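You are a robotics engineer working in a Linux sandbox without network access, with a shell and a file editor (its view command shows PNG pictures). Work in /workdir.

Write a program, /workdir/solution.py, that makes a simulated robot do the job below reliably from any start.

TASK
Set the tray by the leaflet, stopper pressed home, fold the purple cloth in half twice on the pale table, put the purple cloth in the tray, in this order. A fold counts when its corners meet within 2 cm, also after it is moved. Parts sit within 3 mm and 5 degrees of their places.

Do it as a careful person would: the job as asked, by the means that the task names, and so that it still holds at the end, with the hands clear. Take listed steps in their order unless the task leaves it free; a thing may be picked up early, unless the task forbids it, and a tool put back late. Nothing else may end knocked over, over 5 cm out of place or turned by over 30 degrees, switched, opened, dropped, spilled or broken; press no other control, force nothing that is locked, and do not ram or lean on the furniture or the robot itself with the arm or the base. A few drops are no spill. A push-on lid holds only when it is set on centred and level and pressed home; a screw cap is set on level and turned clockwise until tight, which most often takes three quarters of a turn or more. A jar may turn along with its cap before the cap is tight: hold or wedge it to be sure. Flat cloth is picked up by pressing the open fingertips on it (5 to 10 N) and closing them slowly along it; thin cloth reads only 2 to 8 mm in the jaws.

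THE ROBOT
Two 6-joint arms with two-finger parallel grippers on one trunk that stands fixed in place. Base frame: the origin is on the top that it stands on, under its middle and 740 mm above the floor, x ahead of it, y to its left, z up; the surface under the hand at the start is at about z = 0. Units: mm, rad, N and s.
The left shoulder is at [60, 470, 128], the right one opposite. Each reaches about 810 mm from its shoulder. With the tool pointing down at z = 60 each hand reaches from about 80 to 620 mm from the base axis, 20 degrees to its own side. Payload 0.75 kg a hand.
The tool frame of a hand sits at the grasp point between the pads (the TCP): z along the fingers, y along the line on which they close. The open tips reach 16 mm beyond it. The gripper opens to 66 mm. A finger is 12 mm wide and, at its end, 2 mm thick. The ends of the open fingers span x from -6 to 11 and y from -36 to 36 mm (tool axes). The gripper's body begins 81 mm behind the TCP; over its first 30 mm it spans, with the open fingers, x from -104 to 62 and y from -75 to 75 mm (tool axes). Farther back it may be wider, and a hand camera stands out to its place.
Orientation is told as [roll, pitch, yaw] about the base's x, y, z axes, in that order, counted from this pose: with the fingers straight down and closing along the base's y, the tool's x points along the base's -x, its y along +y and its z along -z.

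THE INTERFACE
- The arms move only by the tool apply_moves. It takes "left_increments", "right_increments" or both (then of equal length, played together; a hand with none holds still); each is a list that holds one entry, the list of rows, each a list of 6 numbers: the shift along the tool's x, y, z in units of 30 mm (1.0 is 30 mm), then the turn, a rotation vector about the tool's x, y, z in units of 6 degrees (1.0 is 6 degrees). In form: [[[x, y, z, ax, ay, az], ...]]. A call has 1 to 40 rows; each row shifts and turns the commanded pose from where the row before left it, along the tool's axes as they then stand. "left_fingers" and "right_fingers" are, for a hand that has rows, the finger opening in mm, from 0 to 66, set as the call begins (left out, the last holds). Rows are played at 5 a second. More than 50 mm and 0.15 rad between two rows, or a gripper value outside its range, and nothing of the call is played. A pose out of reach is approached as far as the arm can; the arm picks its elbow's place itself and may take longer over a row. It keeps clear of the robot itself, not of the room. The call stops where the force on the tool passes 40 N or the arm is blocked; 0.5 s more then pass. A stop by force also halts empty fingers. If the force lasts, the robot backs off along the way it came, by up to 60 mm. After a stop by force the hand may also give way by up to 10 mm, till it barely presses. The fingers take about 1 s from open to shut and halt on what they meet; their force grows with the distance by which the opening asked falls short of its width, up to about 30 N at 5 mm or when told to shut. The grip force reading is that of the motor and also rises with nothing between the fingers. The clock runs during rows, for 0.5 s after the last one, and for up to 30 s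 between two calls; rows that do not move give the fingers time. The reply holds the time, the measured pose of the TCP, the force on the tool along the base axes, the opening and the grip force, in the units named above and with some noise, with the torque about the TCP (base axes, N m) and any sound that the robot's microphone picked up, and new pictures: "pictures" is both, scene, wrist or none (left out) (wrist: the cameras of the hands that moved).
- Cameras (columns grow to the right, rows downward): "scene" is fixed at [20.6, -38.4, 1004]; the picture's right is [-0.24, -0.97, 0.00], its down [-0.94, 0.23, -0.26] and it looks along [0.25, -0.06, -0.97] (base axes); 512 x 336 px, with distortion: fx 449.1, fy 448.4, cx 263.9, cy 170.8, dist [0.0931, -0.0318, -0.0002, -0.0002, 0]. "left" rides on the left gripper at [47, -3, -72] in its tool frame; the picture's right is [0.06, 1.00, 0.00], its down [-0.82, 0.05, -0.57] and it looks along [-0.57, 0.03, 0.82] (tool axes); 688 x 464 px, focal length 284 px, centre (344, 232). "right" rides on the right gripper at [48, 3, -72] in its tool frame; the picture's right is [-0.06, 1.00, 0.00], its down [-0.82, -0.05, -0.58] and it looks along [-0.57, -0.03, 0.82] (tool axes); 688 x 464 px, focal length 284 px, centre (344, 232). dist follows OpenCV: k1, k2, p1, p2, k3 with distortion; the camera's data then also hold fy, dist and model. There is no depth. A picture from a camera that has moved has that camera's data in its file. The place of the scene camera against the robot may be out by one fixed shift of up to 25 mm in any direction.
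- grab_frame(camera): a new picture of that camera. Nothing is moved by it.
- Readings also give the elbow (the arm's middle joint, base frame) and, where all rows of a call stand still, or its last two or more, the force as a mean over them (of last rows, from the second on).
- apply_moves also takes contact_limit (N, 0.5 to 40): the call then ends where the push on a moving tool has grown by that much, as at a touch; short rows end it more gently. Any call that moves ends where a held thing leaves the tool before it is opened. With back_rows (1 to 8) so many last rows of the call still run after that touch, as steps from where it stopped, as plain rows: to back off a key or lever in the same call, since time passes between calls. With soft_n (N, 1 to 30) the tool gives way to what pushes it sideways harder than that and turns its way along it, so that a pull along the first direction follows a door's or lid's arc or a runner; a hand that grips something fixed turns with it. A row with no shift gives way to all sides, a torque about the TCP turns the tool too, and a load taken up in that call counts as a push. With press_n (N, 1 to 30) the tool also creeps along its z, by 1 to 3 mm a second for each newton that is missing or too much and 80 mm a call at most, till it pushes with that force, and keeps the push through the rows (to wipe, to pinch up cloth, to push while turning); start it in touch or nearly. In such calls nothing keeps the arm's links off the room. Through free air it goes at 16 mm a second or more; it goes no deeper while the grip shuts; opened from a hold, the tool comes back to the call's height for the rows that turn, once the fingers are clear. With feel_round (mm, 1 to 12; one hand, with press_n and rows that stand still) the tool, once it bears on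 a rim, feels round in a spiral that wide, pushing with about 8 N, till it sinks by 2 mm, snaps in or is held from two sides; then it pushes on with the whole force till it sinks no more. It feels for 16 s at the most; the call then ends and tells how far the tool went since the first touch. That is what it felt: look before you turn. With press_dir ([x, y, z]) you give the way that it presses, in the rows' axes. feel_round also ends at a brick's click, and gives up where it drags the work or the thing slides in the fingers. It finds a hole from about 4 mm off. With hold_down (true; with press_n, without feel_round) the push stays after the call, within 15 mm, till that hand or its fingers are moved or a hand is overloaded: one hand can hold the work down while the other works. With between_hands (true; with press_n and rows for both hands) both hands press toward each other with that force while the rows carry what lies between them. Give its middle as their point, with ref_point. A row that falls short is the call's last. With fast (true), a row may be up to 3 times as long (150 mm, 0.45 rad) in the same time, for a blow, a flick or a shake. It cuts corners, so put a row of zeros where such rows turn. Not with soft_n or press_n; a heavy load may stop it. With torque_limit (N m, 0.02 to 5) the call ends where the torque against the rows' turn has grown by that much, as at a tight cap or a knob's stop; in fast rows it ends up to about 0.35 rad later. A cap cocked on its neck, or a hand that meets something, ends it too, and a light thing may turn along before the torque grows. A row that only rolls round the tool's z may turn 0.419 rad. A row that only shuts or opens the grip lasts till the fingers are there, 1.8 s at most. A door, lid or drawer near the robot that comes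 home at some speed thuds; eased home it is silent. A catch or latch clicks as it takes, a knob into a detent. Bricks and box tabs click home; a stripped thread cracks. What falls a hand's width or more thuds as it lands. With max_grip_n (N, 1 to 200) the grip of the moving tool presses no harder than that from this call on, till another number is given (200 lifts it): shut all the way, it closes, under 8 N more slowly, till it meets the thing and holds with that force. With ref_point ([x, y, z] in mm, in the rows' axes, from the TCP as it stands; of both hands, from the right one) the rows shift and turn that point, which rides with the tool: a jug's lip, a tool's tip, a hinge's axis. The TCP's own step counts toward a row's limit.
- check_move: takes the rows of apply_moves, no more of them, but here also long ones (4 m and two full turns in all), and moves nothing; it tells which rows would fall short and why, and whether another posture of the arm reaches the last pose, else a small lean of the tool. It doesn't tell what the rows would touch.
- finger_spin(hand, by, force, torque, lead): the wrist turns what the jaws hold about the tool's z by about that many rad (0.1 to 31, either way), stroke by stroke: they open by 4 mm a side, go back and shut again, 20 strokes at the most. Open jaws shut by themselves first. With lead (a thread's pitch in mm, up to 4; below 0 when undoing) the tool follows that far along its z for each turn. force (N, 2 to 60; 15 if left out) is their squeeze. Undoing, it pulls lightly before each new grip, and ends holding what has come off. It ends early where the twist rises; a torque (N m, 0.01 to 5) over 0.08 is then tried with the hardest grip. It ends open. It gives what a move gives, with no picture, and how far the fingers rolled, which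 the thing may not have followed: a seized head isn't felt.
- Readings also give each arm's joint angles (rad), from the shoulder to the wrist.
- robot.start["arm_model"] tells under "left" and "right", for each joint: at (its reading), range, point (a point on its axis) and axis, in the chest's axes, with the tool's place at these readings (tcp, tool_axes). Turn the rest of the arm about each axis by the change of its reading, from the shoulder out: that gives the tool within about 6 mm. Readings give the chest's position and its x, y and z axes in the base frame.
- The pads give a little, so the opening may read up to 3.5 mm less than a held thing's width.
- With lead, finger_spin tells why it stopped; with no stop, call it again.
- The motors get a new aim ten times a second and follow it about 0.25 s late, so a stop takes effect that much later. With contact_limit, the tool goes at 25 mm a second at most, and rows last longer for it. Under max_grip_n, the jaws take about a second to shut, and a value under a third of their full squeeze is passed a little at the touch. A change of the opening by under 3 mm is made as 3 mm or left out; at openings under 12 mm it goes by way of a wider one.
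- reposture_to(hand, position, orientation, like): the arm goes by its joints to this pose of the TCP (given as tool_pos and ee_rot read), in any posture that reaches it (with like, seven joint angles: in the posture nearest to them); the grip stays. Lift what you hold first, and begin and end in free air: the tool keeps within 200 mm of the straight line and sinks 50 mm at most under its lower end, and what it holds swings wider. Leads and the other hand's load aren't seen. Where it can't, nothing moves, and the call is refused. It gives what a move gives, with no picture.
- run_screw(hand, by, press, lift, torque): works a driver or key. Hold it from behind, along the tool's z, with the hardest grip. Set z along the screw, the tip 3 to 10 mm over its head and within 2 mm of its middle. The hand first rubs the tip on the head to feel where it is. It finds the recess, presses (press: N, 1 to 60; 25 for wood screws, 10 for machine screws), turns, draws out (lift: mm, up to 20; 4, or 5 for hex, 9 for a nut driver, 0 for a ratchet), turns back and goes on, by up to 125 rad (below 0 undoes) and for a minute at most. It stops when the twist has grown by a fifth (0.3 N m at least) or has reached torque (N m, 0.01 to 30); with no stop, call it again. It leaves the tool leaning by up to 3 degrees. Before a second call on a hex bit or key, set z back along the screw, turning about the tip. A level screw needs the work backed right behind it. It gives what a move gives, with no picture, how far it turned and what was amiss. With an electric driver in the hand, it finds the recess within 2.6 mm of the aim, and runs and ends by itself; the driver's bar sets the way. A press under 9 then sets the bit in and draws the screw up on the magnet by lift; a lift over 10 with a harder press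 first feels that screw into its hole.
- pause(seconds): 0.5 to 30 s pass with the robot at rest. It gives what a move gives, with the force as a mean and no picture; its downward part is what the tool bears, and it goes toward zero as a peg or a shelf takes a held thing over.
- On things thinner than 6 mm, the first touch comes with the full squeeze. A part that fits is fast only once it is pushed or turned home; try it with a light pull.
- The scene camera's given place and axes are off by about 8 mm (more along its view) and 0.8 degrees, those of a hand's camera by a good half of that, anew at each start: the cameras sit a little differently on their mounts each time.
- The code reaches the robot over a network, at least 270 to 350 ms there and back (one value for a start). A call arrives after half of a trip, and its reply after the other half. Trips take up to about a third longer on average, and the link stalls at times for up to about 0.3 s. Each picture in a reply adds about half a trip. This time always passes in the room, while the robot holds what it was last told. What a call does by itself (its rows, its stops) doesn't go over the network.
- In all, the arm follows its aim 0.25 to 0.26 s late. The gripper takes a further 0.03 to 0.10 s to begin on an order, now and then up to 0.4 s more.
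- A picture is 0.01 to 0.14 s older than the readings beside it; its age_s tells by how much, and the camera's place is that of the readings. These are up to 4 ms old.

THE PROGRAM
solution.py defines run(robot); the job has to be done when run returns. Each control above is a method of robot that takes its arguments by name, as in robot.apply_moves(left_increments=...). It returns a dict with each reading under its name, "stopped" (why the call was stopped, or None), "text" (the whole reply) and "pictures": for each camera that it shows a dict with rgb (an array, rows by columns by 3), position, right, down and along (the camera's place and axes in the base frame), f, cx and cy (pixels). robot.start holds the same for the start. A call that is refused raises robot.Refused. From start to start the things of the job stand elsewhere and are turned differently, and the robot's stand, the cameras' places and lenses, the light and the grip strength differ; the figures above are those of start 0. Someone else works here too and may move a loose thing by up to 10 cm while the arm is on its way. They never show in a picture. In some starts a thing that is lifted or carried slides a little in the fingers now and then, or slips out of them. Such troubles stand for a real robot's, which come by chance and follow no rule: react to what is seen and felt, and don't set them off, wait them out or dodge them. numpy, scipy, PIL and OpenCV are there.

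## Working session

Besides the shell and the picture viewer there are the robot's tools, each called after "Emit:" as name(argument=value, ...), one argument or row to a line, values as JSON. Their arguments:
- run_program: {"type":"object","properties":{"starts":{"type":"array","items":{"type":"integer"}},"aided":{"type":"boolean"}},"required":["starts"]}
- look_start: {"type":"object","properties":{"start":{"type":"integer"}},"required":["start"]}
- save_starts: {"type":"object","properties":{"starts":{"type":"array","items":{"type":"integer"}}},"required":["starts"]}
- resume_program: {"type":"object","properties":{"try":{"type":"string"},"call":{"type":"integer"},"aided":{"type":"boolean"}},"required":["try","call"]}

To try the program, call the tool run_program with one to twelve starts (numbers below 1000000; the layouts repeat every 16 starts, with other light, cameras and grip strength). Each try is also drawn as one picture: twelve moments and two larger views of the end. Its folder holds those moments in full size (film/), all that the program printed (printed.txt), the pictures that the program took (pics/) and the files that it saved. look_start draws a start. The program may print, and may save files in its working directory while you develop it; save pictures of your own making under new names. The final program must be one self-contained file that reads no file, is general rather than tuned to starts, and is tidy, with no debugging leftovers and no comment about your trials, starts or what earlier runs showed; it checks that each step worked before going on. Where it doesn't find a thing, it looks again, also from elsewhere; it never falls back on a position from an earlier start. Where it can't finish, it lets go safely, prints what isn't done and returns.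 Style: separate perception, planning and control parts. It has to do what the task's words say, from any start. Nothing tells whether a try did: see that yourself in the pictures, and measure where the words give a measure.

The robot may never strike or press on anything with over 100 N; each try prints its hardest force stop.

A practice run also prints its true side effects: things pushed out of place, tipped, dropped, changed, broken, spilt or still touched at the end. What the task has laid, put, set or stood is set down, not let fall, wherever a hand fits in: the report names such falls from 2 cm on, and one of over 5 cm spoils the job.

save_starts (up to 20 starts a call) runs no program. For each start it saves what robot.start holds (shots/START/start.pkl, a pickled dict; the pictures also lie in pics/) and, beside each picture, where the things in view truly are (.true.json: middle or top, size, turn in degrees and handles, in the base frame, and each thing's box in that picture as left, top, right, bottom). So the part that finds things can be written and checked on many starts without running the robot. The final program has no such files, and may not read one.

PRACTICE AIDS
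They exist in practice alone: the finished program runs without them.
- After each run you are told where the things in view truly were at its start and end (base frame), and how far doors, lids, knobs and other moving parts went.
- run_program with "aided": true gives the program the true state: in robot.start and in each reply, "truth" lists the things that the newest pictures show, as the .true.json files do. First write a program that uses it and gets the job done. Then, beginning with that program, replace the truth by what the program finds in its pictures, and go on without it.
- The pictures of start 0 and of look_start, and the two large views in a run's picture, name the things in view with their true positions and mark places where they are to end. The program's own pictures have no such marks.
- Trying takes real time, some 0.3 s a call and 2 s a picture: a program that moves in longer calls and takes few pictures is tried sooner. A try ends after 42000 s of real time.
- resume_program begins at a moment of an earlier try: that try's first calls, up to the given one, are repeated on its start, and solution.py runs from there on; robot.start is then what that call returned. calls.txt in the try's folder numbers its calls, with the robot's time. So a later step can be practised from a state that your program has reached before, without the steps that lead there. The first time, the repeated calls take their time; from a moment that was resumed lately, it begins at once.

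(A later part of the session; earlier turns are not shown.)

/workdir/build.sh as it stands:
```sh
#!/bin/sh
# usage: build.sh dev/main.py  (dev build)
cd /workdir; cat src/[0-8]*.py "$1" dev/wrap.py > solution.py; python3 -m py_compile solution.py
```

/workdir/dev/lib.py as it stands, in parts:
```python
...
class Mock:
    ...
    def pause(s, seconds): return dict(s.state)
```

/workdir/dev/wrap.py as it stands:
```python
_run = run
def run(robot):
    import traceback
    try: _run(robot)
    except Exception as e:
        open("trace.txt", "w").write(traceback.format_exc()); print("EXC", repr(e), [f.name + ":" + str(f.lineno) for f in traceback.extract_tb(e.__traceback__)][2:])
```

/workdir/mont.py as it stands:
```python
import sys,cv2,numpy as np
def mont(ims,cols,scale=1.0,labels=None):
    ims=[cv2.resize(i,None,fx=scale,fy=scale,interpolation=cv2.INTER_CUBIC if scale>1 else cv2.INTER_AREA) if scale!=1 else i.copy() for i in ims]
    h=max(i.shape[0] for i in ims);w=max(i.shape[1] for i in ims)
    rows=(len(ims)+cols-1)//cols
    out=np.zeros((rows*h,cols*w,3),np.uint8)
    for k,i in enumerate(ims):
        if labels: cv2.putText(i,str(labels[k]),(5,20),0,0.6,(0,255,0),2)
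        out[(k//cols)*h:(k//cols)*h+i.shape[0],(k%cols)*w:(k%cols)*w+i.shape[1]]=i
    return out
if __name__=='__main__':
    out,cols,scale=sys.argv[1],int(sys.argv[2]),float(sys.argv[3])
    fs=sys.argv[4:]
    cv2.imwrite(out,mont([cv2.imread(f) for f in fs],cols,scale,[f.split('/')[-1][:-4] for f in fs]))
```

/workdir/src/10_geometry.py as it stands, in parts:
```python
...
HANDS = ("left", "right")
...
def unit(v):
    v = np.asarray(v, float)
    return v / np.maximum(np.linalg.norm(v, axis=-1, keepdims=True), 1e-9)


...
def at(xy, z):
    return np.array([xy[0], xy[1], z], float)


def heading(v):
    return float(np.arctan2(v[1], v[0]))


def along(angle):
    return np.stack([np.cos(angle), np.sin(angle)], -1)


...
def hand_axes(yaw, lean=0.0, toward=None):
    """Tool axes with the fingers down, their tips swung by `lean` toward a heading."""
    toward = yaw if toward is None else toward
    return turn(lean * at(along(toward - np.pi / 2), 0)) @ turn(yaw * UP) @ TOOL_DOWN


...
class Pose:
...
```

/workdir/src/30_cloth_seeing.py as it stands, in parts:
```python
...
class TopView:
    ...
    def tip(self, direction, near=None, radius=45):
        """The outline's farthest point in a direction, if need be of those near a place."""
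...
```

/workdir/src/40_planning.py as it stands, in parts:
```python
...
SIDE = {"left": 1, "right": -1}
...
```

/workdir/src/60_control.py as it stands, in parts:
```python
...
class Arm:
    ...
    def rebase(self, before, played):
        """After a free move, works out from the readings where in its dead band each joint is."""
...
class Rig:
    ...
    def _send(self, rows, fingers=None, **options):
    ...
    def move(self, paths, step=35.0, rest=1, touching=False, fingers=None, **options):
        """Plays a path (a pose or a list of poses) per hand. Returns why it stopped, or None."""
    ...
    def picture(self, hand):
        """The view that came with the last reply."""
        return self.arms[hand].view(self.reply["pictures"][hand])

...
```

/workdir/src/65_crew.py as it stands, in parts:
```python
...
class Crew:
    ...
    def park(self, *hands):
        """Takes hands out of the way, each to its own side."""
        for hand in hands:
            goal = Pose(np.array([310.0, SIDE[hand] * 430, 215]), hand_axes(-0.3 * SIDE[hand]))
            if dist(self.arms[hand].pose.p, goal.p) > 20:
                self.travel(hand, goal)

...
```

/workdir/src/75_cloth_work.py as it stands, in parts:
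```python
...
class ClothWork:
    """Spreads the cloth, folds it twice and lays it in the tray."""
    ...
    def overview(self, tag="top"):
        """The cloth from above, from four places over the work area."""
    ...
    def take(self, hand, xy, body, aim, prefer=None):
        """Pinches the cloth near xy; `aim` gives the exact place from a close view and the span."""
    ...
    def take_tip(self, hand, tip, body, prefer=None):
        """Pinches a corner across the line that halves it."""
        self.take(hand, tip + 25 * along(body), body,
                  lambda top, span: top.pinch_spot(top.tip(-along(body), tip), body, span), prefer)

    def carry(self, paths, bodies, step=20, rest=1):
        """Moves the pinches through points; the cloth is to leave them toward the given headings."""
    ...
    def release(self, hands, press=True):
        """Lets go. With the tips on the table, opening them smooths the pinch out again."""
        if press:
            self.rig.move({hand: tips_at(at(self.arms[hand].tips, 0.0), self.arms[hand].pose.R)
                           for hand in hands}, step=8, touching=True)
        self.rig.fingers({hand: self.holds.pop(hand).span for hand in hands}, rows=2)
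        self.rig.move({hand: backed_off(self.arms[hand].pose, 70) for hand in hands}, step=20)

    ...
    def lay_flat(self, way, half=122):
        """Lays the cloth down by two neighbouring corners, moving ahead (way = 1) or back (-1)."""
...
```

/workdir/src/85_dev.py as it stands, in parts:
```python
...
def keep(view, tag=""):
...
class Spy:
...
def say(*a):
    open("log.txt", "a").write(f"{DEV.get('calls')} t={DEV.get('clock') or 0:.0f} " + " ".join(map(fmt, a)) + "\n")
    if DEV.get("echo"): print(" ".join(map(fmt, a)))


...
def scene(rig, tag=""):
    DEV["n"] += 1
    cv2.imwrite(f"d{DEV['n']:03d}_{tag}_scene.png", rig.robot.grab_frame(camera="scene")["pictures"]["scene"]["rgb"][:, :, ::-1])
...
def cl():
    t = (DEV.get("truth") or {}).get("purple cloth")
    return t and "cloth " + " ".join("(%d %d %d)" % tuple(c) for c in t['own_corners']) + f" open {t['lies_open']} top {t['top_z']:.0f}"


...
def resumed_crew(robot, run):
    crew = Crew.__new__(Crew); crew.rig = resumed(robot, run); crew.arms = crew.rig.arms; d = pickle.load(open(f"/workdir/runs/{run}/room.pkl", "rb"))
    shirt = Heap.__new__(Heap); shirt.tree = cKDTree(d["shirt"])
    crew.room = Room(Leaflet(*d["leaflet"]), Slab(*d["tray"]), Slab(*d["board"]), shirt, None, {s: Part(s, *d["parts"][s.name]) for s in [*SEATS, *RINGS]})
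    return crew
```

View /workdir/v/a.png

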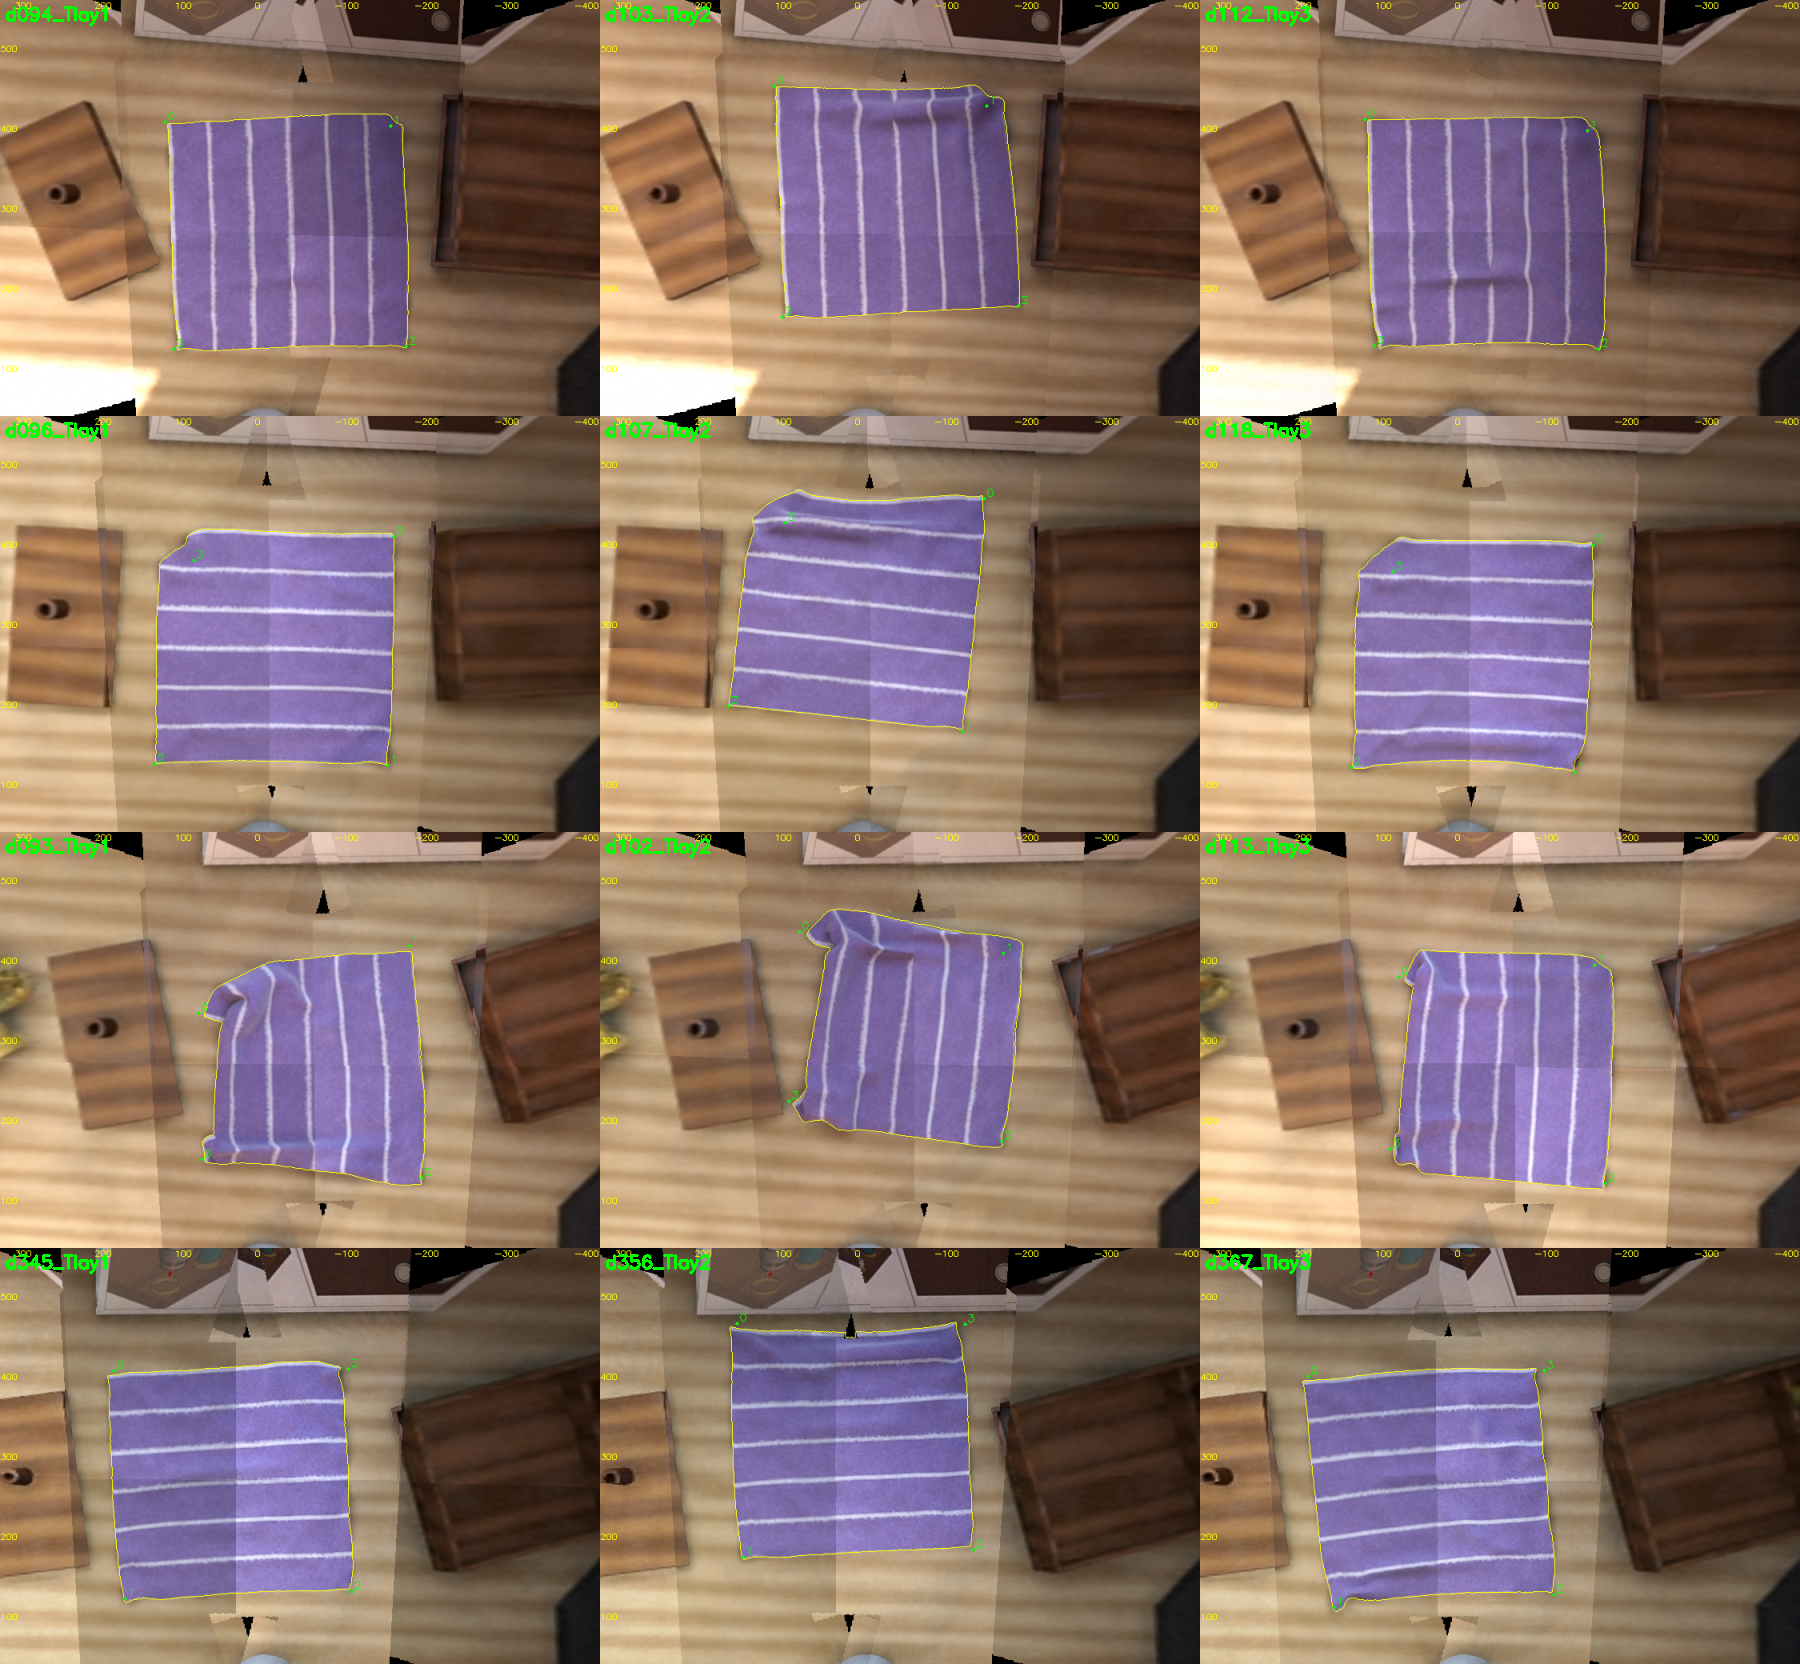

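```bash
cd /workdir && ls runs/030_start0 | sed -n '79,125p' | tr '\n' ' '; echo; ls runs/030_start2 | sed -n '72,125p' | tr '\n' ' '
```

```text
d077_start_left.png d078_start_right.png d079_Tstart.png d080_close_left.png d081_aim.png d082_close_right.png d083_Tline.png d084_close_right.png d085_aim.png d086_close_right.png d087_Tpair.png d088_close_right.png d089_aim.png d090_lay1_left.png d091_lay1_right.png d092_lay1_left.png d093_lay1_right.png d094_Tlay1.png d095_close_left.png d096_aim.png d097_close_right.png d098_aim.png d099_lay2_left.png d100_lay2_right.png d101_lay2_left.png d102_lay2_right.png d103_Tlay2.png d104_close_left.png d105_aim.png d106_close_right.png d107_aim.png d108_lay3_left.png d109_lay3_right.png d110_lay3_left.png d111_lay3_right.png d112_Tlay3.png film film.png log.txt pics printed.txt room.pkl solution.py views.pkl 
d070_look_right.png d071_start_left.png d072_start_right.png d073_start_left.png d074_start_right.png d075_Tstart.png d076_close_left.png d077_aim.png d078_close_right.png d079_Tline.png d080_close_right.png d081_aim.png d082_close_left.png d083_Tline.png d084_close_left.png d085_aim.png d086_close_left.png d087_aim.png d088_close_left.png d089_Tpair.png d090_close_left.png d091_aim.png d092_lay1_left.png d093_lay1_right.png d094_lay1_left.png d095_lay1_right.png d096_Tlay1.png d097_close_left.png d098_aim.png d099_close_left.png d100_aim.png d101_close_right.png d102_aim.png d103_lay2_left.png d104_lay2_right.png d105_lay2_left.png d106_lay2_right.png d107_Tlay2.png d108_close_left.png d109_aim.png d110_close_right.png d111_aim.png d112_close_right.png d113_aim.png d114_lay3_left.png d115_lay3_right.png d116_lay3_left.png d117_lay3_right.png d118_Tlay3.png film film.png log.txt pics printed.txt 
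```

```bash
cd /workdir && python3 mont.py v/a.png 3 0.8 runs/030_start0/d0{80,82,84,86,88}_*.png runs/030_start0/d106*.png runs/030_start2/d0{80,82,86,88,90}_*.png runs/030_start2/d108*.png
```

```text
(no output)
```

View /workdir/v/a.png

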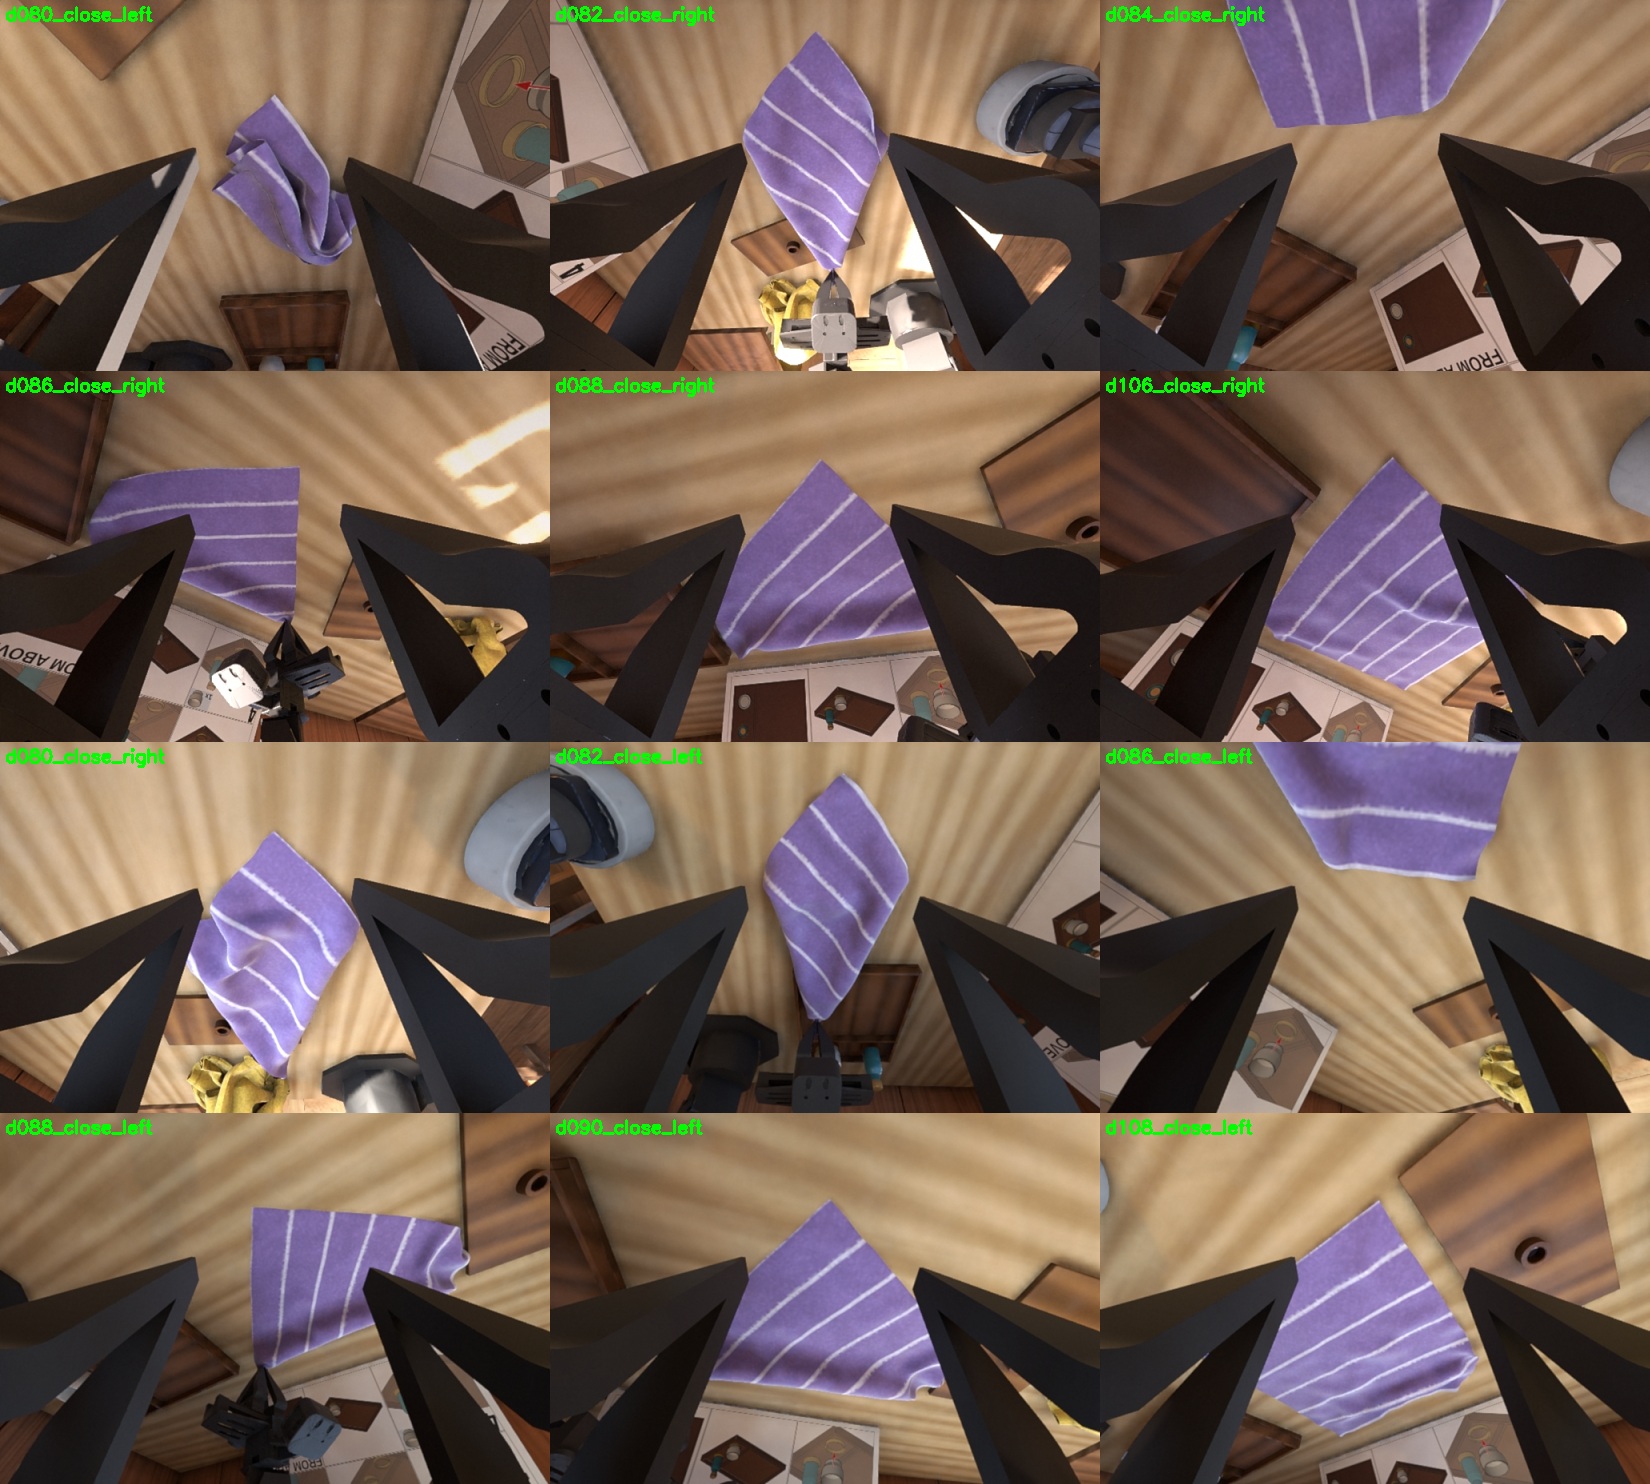

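```bash
cd /workdir
cat > dev/x1.py <<'E'
def state(robot):
    c = robot.start["clock"]; run = min({"030_start0": 493, "030_start2": 525, "030_start12": 450, "030_start7": 1711}.items(), key=lambda kv: abs(kv[1] - c))[0]
    robot = Spy(robot); crew = resumed_crew(robot, run); return crew, ClothWork(crew)
def side_look(cw, hand, target, frm, tag):
    z = unit(np.array(target, float) - frm); arm = cw.arms[hand]
    pose = Pose(np.array(frm, float), hand_axes(heading(z), max(np.arccos(-z[2]) - 0.6, 0)))
    cw.rig.move({hand: pose}, rest=2, pictures="wrist", fingers={hand: 66}); keep(cw.rig.picture(hand), tag); say(tag, cl())
E
cat > dev/x2.py <<'E'
def run(robot):
    crew, cw = state(robot); rig = cw.rig
    top = cw.overview("a"); tip = top.tip((1, 1)); body = -3 * np.pi / 4
    xy = tip + 75 * along(body)
    cw.take("left", xy, body, lambda top, span: xy)
    cw.carry({"left": [at(xy, 100), at((330, 60), 170)]}, {"left": body}, rest=4)
    side_look(cw, "right", (360, 100, 110), (400, -110, 130), "hang")
    side_look(cw, "right", (360, 100, 110), (440, -60, 60), "hang")
    R = cw.arms["left"].pose.R
    for amp in (1.0, 2.0):
        d = list(R.T @ at(along(body), 0) * amp) + [0, 0, 0]; m = [-v for v in d]
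        rig._send({"left": [[float(v) for v in r] for r in (d, m, d, m, d, m)] + [[0.] * 6] * 3}, fast=True)
        side_look(cw, "right", (360, 100, 110), (440, -60, 60), "shaken")
    cw.arms["left"].rebase(None, None)
    crew.park("right")
    cw.carry({"left": [at((400, 130), 90), at((380, 110), 50), at((300, 30), 12)]}, {"left": body}, rest=2)
    cw.release(["left"])
    top = cw.overview("b")
E
cat dev/x1.py dev/x2.py > /tmp/m.py; ./build.sh /tmp/m.py; tail -3 runs/030_start2/calls.txt | cut -c1-200
```

```text
285 687.8 s apply_moves
286 690.6 s apply_moves
287 693.0 s apply_moves
```

Emit:
resume_program(
  try="030_start2",
  call=226,
  aided=true,
)

```text
start 2: the program ran to its end; ended at 589 s after 25 calls; force stops 0; side effects: none; picture: runs/031_start2/film.png
truly, at the start (base frame, mm): compress tray middle [313.0, -361.0, 11.0], turned -87.0 degrees; teal flask middle [424.0, -4.0, 36.0], turned 23.0 degrees; dipping bowl middle [205.0, 243.0, 29.0], turned -119.0 degrees; cork stopper middle [318.0, 243.0, 21.0], turned -94.0 degrees; purple cloth middle [326.0, -6.0, 20.0], its own corners [[344.0, 39.0, 3.0], [346.0, -89.0, 1.0], [331.0, 1.0, 36.0], [295.0, 84.0, 1.0]], 26% lying open; pale table top [335.0, -60.0, 0.0], turned -90.0 degrees; tray top [311.0, -317.0, 8.0], turned -87.0 degrees; small board middle [308.0, 243.0, 10.0], turned -94.0 degrees; leaflet middle [615.0, -70.0, 133.0], turned -92.0 degrees; yellow t-shirt middle [323.0, 445.0, 35.0], its own corners (two of the hem, then the upper outer ends) [[262.0, 443.0, 2.0], [320.0, 448.0, 1.0], [357.0, 352.0, 1.0], [280.0, 516.0, 1.0]], the middle of its top edge [407.0, 431.0, 2.0], 19% lying open
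truly, at the end (base frame, mm): compress tray middle [314.0, -362.0, 11.0], turned -87.0 degrees; teal flask middle [371.0, -462.0, 44.0], turned 23.0 degrees; dipping bowl middle [274.0, -466.0, 29.0], turned 151.0 degrees; cork stopper middle [371.0, -462.0, 81.0], turned 163.0 degrees; purple cloth middle [313.0, 41.0, 11.0], its own corners [[424.0, -1.0, 10.0], [188.0, -52.0, 5.0], [315.0, 114.0, 1.0], [319.0, 87.0, 14.0]], 44% lying open; pale table top [335.0, -60.0, 0.0], turned -90.0 degrees; tray top [311.0, -317.0, 8.0], turned -87.0 degrees; small board middle [308.0, 243.0, 10.0], turned -94.0 degrees; leaflet middle [615.0, -70.0, 133.0], turned -92.0 degrees; yellow t-shirt middle [323.0, 445.0, 35.0], its own corners (two of the hem, then the upper outer ends) [[262.0, 443.0, 2.0], [320.0, 448.0, 1.0], [357.0, 352.0, 1.0], [280.0, 516.0, 1.0]], the middle of its top edge [407.0, 431.0, 2.0], 19% lying open
```

```bash
cd /workdir; cut -c1-170 runs/031_start2/log.txt; ls runs/031_start2 | grep png | tr '\n' ' '; python3 mont.py v/a.png 3 0.8 runs/031_start2/*close*.png runs/031_start2/*hang*.png runs/031_start2/*shaken*.png runs/031_start2/*Tb.png
```

```text
2 t=530 overview a 1 cloth (409 -163 6) (123 -155 9) (124 136 3) (379 87 1) open 0.97 top 14
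10 t=545 pinch (left) 40 (([-0.8 0.8 1.0] 7.2)) 3.8 (1.4) (1.4)
12 t=552 hang cloth (434 -27 5) (179 -61 4) (334 133 1) (374 68 110) open 0.46 top 177
13 t=555 hang cloth (434 -27 5) (179 -61 4) (334 133 1) (375 69 111) open 0.46 top 177
15 t=559 shaken cloth (428 -22 5) (179 -61 4) (334 115 1) (373 65 100) open 0.44 top 167
17 t=564 shaken cloth (421 -18 5) (179 -61 4) (330 94 2) (373 64 92) open 0.42 top 160
25 t=589 overview b 0.442 cloth (424 -1 10) (188 -52 5) (315 114 1) (319 87 14) open 0.44 top 44
d001_a_left.png d002_a_right.png d003_a_left.png d004_a_right.png d005_Ta.png d006_close_left.png d007_aim.png d008_hang_right.png d009_hang_right.png d010_shaken_right.png d011_shaken_right.png d012_b_left.png d013_b_right.png d014_b_left.png d015_b_right.png d016_Tb.png film.png 
```

View /workdir/v/a.png

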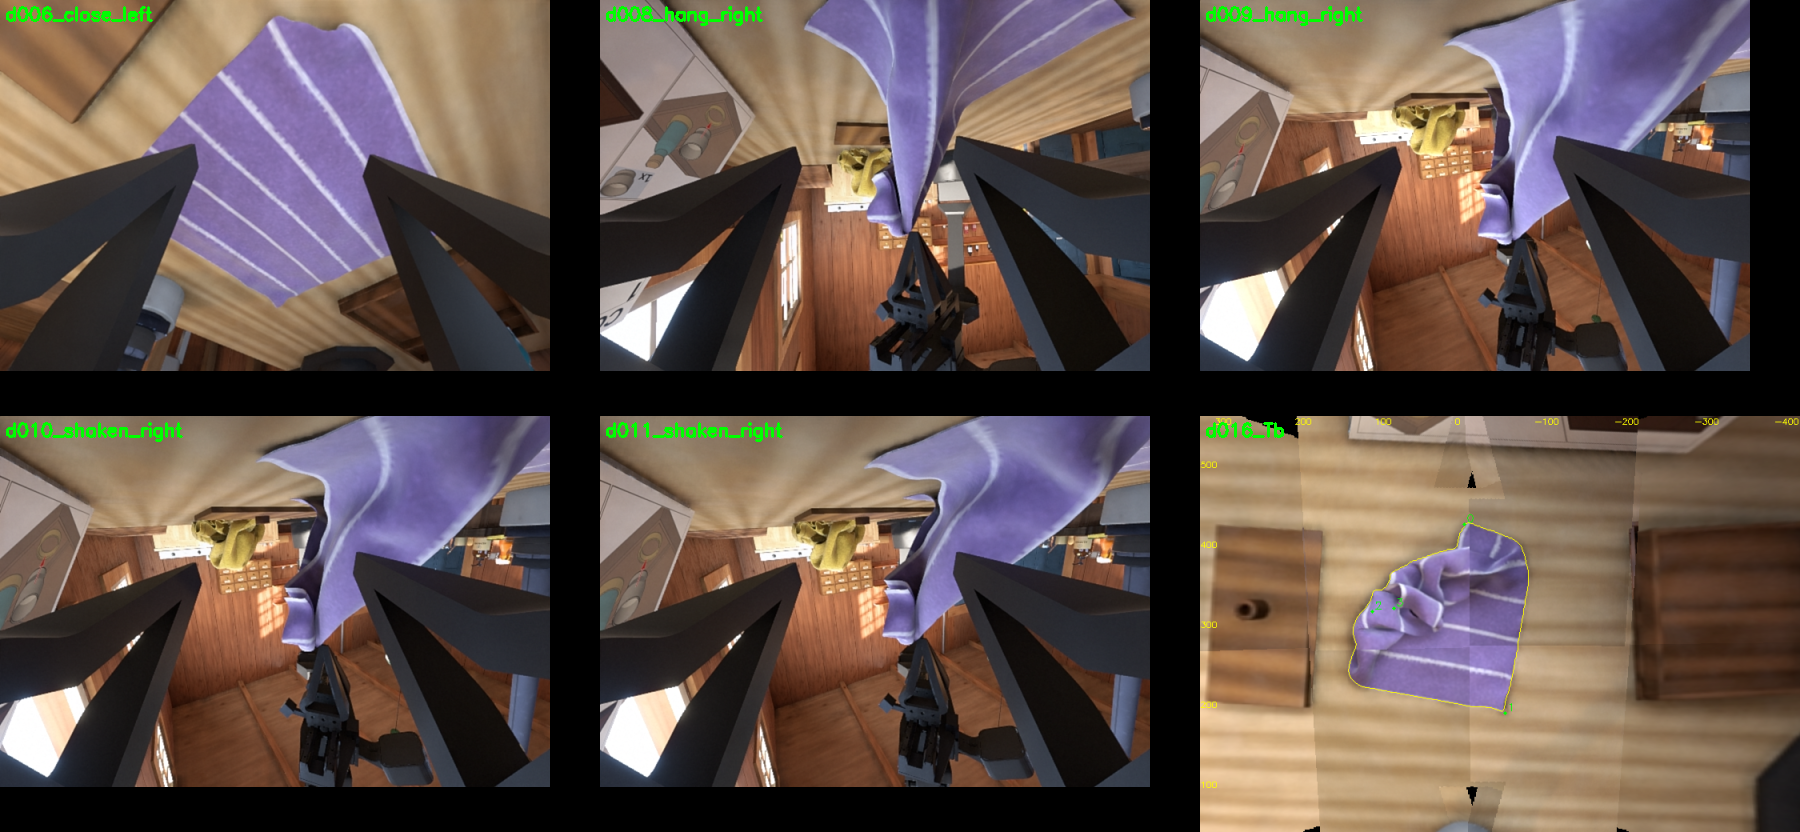

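```bash
cd /workdir && python3 - <<'E'
import cv2,numpy as np
from mont import mont
r='runs/031_start2/'
ims=[cv2.imread(r+f)[y:y+150,x:x+150] for f,x,y in (('d006_close_left.png',310,0),('d008_hang_right.png',300,170),('d009_hang_right.png',310,170),('d011_shaken_right.png',310,160))]
ims=[i[::-1,::-1].copy() for i in ims]
cv2.imwrite('v/a.png',mont(ims,4,3))
E
```

```text
(no output)
```

View /workdir/v/a.png

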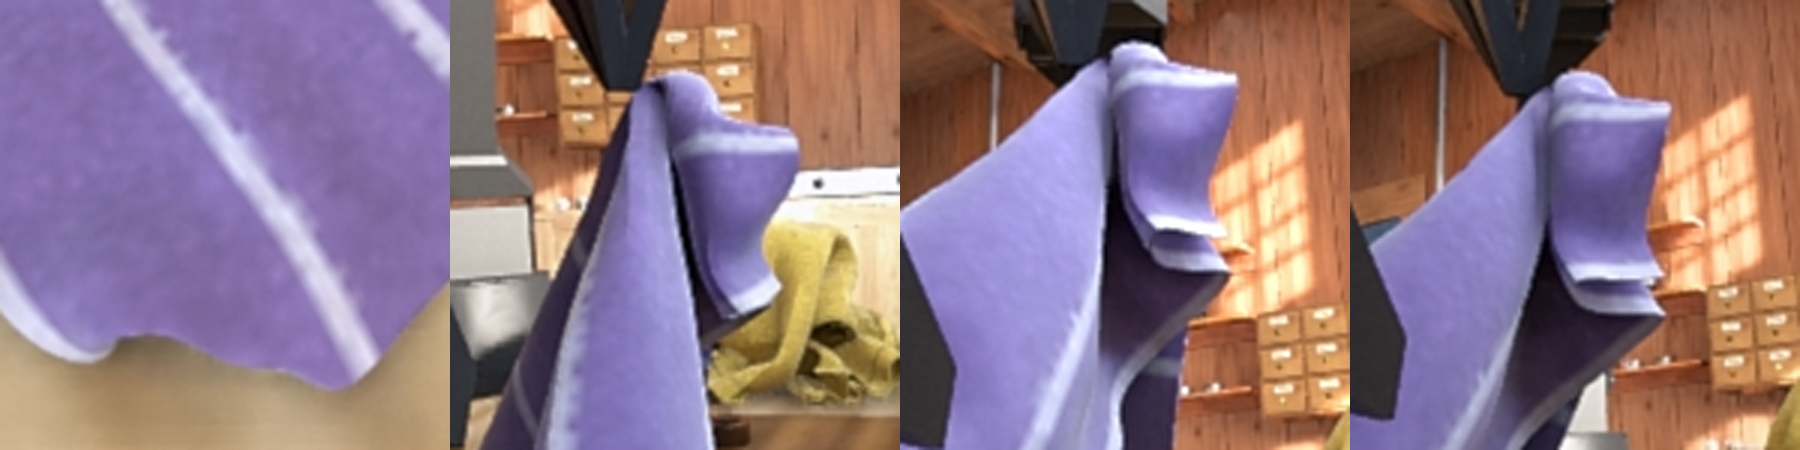

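```bash
cd /workdir && cat > dev/x2.py <<'E'
def shake(cw, offsets):
    rows = {}
    for h in HANDS:
        R = cw.arms[h].pose.R; P = np.array([(0, 0, 0)] + list(offsets), float)
        rows[h] = [[*map(float, R.T @ d / 30), 0., 0., 0.] for d in np.diff(P, axis=0)]
    say("shake", cw.rig._send(rows, fast=True), [cw.arms[h].opening for h in HANDS], [cw.arms[h].tips for h in HANDS])
    for h in HANDS: cw.arms[h].rebase(None, None)
def run(robot):
    crew, cw = state(robot); rig = cw.rig
    top = cw.overview("a"); x, y = cw.centre
    for hand, side in SIDE.items(): cw.take_tip(hand, top.tip((-1, side)), -side * np.pi / 4)
    bodies = {hand: -side * np.pi / 4 for hand, side in SIDE.items()}
    cw.carry({h: [at(cw.arms[h].tips, 60), at((x, y + 122 * s), 320)] for h, s in SIDE.items()}, bodies, 25, 4)
    scene(rig, "hung"); say("hung", cl()); rig.robot.pause(seconds=4); scene(rig, "hung"); say("hung", cl())
    for a in (25, 50):
        shake(cw, [(a, 0, 0), (-a, 0, 0), (a, 0, 0), (-a, 0, 0), (0, 0, 0), (0, 0, 0), (0, 0, 0), (0, 0, 0), (0, 0, 0)]); scene(rig, "shaken"); say("shaken", cl())
    shake(cw, [(0, 0, 50), (0, 0, -20), (0, 0, 50), (0, 0, -20), (0, 0, 0), (0, 0, 0), (0, 0, 0), (0, 0, 0)]); scene(rig, "shaken"); say("shaken", cl())
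    cw.lay_flat(-1); cw.overview("b")
E
cat dev/x1.py dev/x2.py > /tmp/m.py; ./build.sh /tmp/m.py
```

```text
(no output)
```

Emit:
resume_program(
  try="030_start2",
  call=226,
  aided=true,
)

```text
start 2: the program ran to its end; ended at 614 s after 34 calls; force stops 0; side effects: compress cloth is still touched; picture: runs/032_start2/film.png
truly, at the start (base frame, mm): compress tray middle [313.0, -361.0, 11.0], turned -87.0 degrees; teal flask middle [424.0, -4.0, 36.0], turned 23.0 degrees; dipping bowl middle [205.0, 243.0, 29.0], turned -119.0 degrees; cork stopper middle [318.0, 243.0, 21.0], turned -94.0 degrees; purple cloth middle [326.0, -6.0, 20.0], its own corners [[344.0, 39.0, 3.0], [346.0, -89.0, 1.0], [331.0, 1.0, 36.0], [295.0, 84.0, 1.0]], 26% lying open; pale table top [335.0, -60.0, 0.0], turned -90.0 degrees; tray top [311.0, -317.0, 8.0], turned -87.0 degrees; small board middle [308.0, 243.0, 10.0], turned -94.0 degrees; leaflet middle [615.0, -70.0, 133.0], turned -92.0 degrees; yellow t-shirt middle [323.0, 445.0, 35.0], its own corners (two of the hem, then the upper outer ends) [[262.0, 443.0, 2.0], [320.0, 448.0, 1.0], [357.0, 352.0, 1.0], [280.0, 516.0, 1.0]], the middle of its top edge [407.0, 431.0, 2.0], 19% lying open
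truly, at the end (base frame, mm): compress tray middle [314.0, -362.0, 11.0], turned -87.0 degrees; teal flask middle [371.0, -462.0, 44.0], turned 23.0 degrees; dipping bowl middle [274.0, -466.0, 29.0], turned 151.0 degrees; cork stopper middle [371.0, -462.0, 81.0], turned 163.0 degrees; purple cloth middle [334.0, -32.0, 17.0], its own corners [[466.0, -174.0, 5.0], [228.0, -146.0, 102.0], [299.0, 14.0, 3.0], [444.0, 113.0, 1.0]], 74% lying open; pale table top [335.0, -60.0, 0.0], turned -90.0 degrees; tray top [311.0, -317.0, 8.0], turned -87.0 degrees; small board middle [308.0, 243.0, 10.0], turned -94.0 degrees; yellow t-shirt middle [323.0, 445.0, 35.0], its own corners (two of the hem, then the upper outer ends) [[262.0, 443.0, 2.0], [320.0, 448.0, 1.0], [357.0, 352.0, 1.0], [280.0, 516.0, 1.0]], the middle of its top edge [407.0, 431.0, 2.0], 19% lying open; leaflet middle [615.0, -70.0, 133.0], turned -92.0 degrees
EXC Setback('the cloth has slipped out of the fingers') ['lay_flat:2044', 'lay_with_both:2035', 'carry:1965']
```

```bash
cd /workdir && R=$(ls -d runs/*_start2 | tail -1); cut -c1-170 $R/log.txt; python3 mont.py v/a.png 3 1 $R/*hung*.png $R/*shaken*.png $R/*Tb.png
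```

```text
2 t=530 overview a 1 cloth (409 -163 6) (123 -155 9) (124 136 3) (379 87 1) open 0.97 top 14
10 t=551 pinch (left) 40 (([-0.1 0.2 0.7] 9.5)) 8.1 (2.5) (2.5)
16 t=568   [stop] stopped in row 4 (right hand): the held thing left the tool; the commanded pose is now the measured one ()
16 t=568 pinch (right) 40 (([0.2 0.9 1.9] 13.3)) 7.7 (3.2) (0)
22 t=583 pinch (right) 44 (([0.6 0.7 2.0] 13.7)) 8 (4.7) (4)
24 t=587 hung cloth (322 -159 86) (253 -133 341) (260 135 321) (267 97 87) open 0.15 top 341
26 t=593 hung cloth (315 -158 85) (253 -133 341) (260 135 321) (265 99 87) open 0.13 top 341
27 t=596 shake None (2.5 2.2) ([274 110 307] [274 -122 317])
28 t=596 shaken cloth (310 -156 81) (256 -132 340) (260 135 320) (264 103 83) open 0.13 top 340
29 t=599 shake None (2.5 2.2) ([272 111 309] [271 -122 317])
30 t=599 shaken cloth (285 -155 79) (254 -133 340) (259 136 321) (260 111 79) open 0.13 top 340
31 t=601   [stop] None (left hand out of reach, approached as far as the arm can: row 1 (row 1: joint 5 at its end (1 is at the shoulder); short by 26.0 mm and 0.0 rad) r
31 t=601 shake out of reach (2.5 2.2) ([273 112 332] [273 -122 339])
32 t=601 shaken cloth (316 -157 104) (255 -132 362) (259 137 345) (261 99 103) open 0.14 top 362
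33 t=607 hung cloth (304 -158 68) (255 -134 327) (260 126 298) (276 113 65) open 0.12 top 327
34 t=614   [stop] stopped in row 31 (left hand): the held thing left the tool; the commanded pose is now the measured one ()[ WARN:0@0.034] global loadsave.cpp:275 findDecoder imread_('runs/032_start2/*Tb.png'): can't open/read file: check file path/integrity
Traceback (most recent call last):
  File "/workdir/mont.py", line 14, in <module>
    cv2.imwrite(out,mont([cv2.imread(f) for f in fs],cols,scale,[f.split('/')[-1][:-4] for f in fs]))
                    ~~~~^^^^^^^^^^^^^^^^^^^^^^^^^^^^^^^^^^^^^^^^^^^^^^^^^^^^^^^^^^^^^^^^^^^^^^^^^^^^
  File "/workdir/mont.py", line 3, in mont
    ims=[cv2.resize(i,None,fx=scale,fy=scale,interpolation=cv2.INTER_CUBIC if scale>1 else cv2.INTER_AREA) if scale!=1 else i.copy() for i in ims]
                                                                                                                            ^^^^^^
AttributeError: 'NoneType' object has no attribute 'copy'
```

View /workdir/v/a.png

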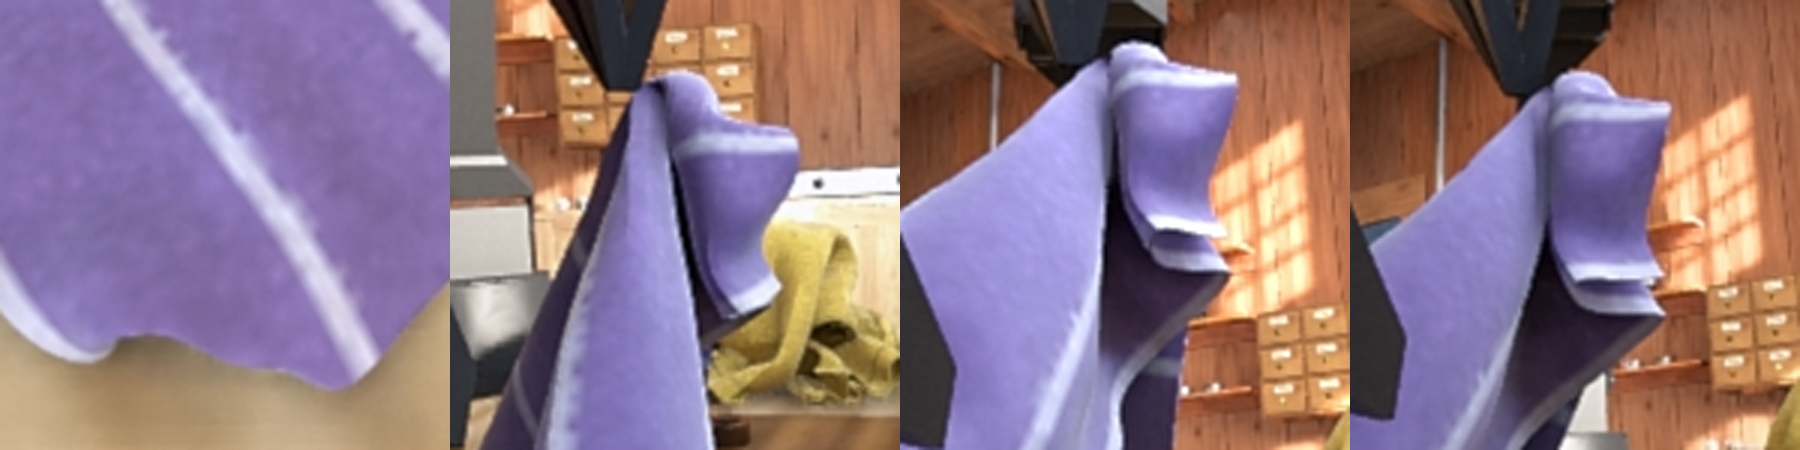

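```bash
cd /workdir && R=runs/032_start2; python3 - <<'E'
import cv2,glob
from mont import mont
fs=sorted(glob.glob('runs/032_start2/*hung*.png')+glob.glob('runs/032_start2/*shaken*.png'))
ims=[cv2.imread(f)[40:240,120:380] for f in fs]+[cv2.resize(cv2.imread(sorted(glob.glob('runs/032_start2/film/*'))[-1]),(260,200))]
cv2.imwrite('v/a.png',mont(ims,3,2))
E
ls $R/film
```

```text
00_523s.png
01_551s.png
02_551s.png
03_581s.png
04_588s.png
05_593s.png
06_593s.png
07_596s.png
08_600s.png
09_601s.png
10_601s.png
11_614s.png
```

View /workdir/runs/032_start2/film.png

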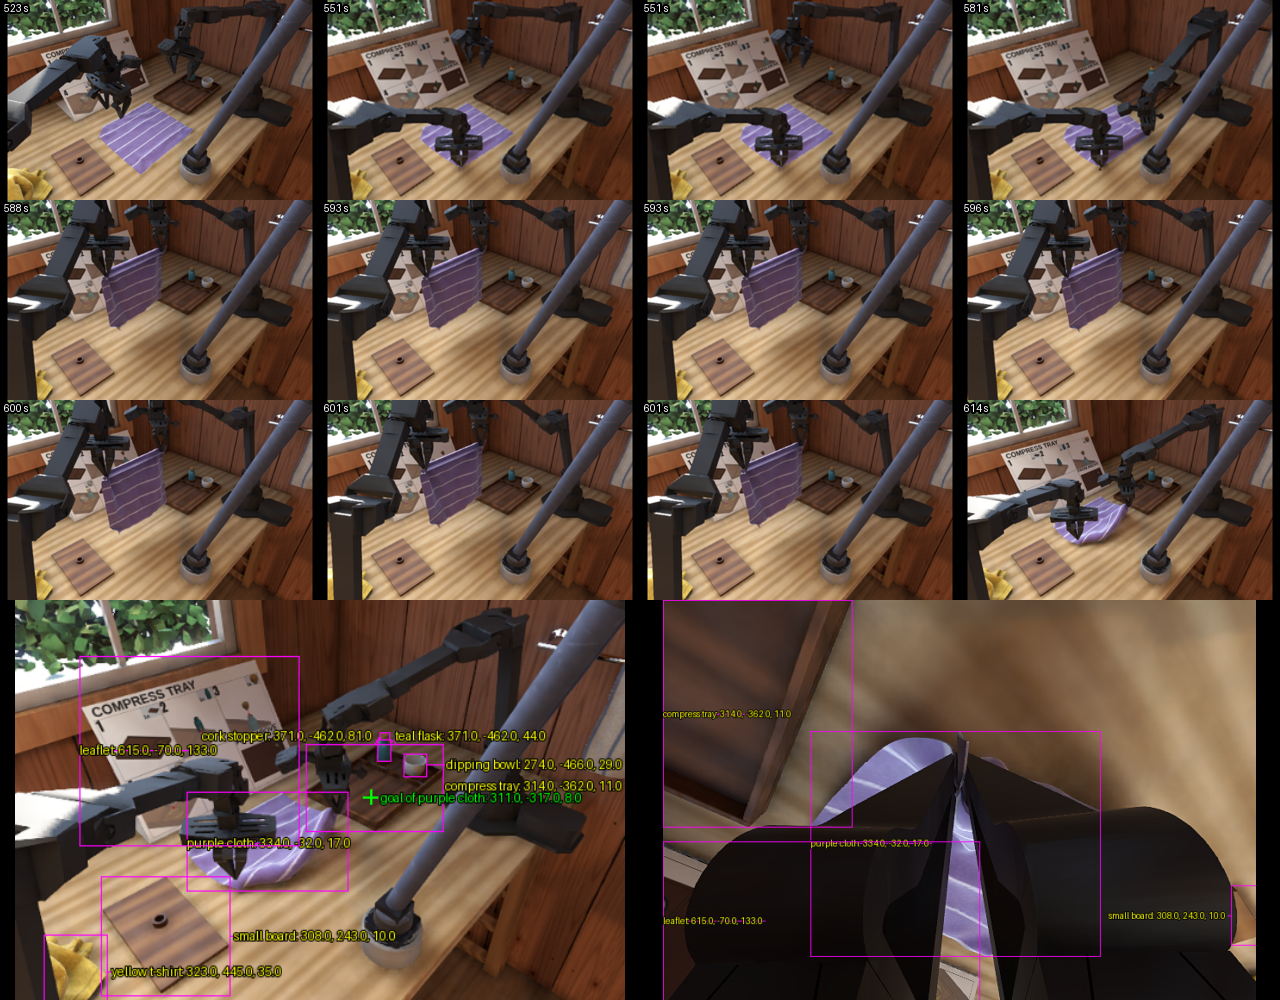

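```bash
cd /workdir && python3 - <<'E'
import cv2,glob
from mont import mont
fs=sorted(glob.glob('runs/032_start2/film/*'))
im=cv2.imread(fs[4]);print(im.shape); h,w=im.shape[:2]
ims=[cv2.imread(f)[int(.2*h):int(.7*h),int(.27*w):int(.57*w)] for f in (fs[4],fs[7],fs[8],fs[10])]
cv2.imwrite('v/a.png',mont(ims,4,420/ims[0].shape[1]))
E
```

```text
(400, 640, 3)
```

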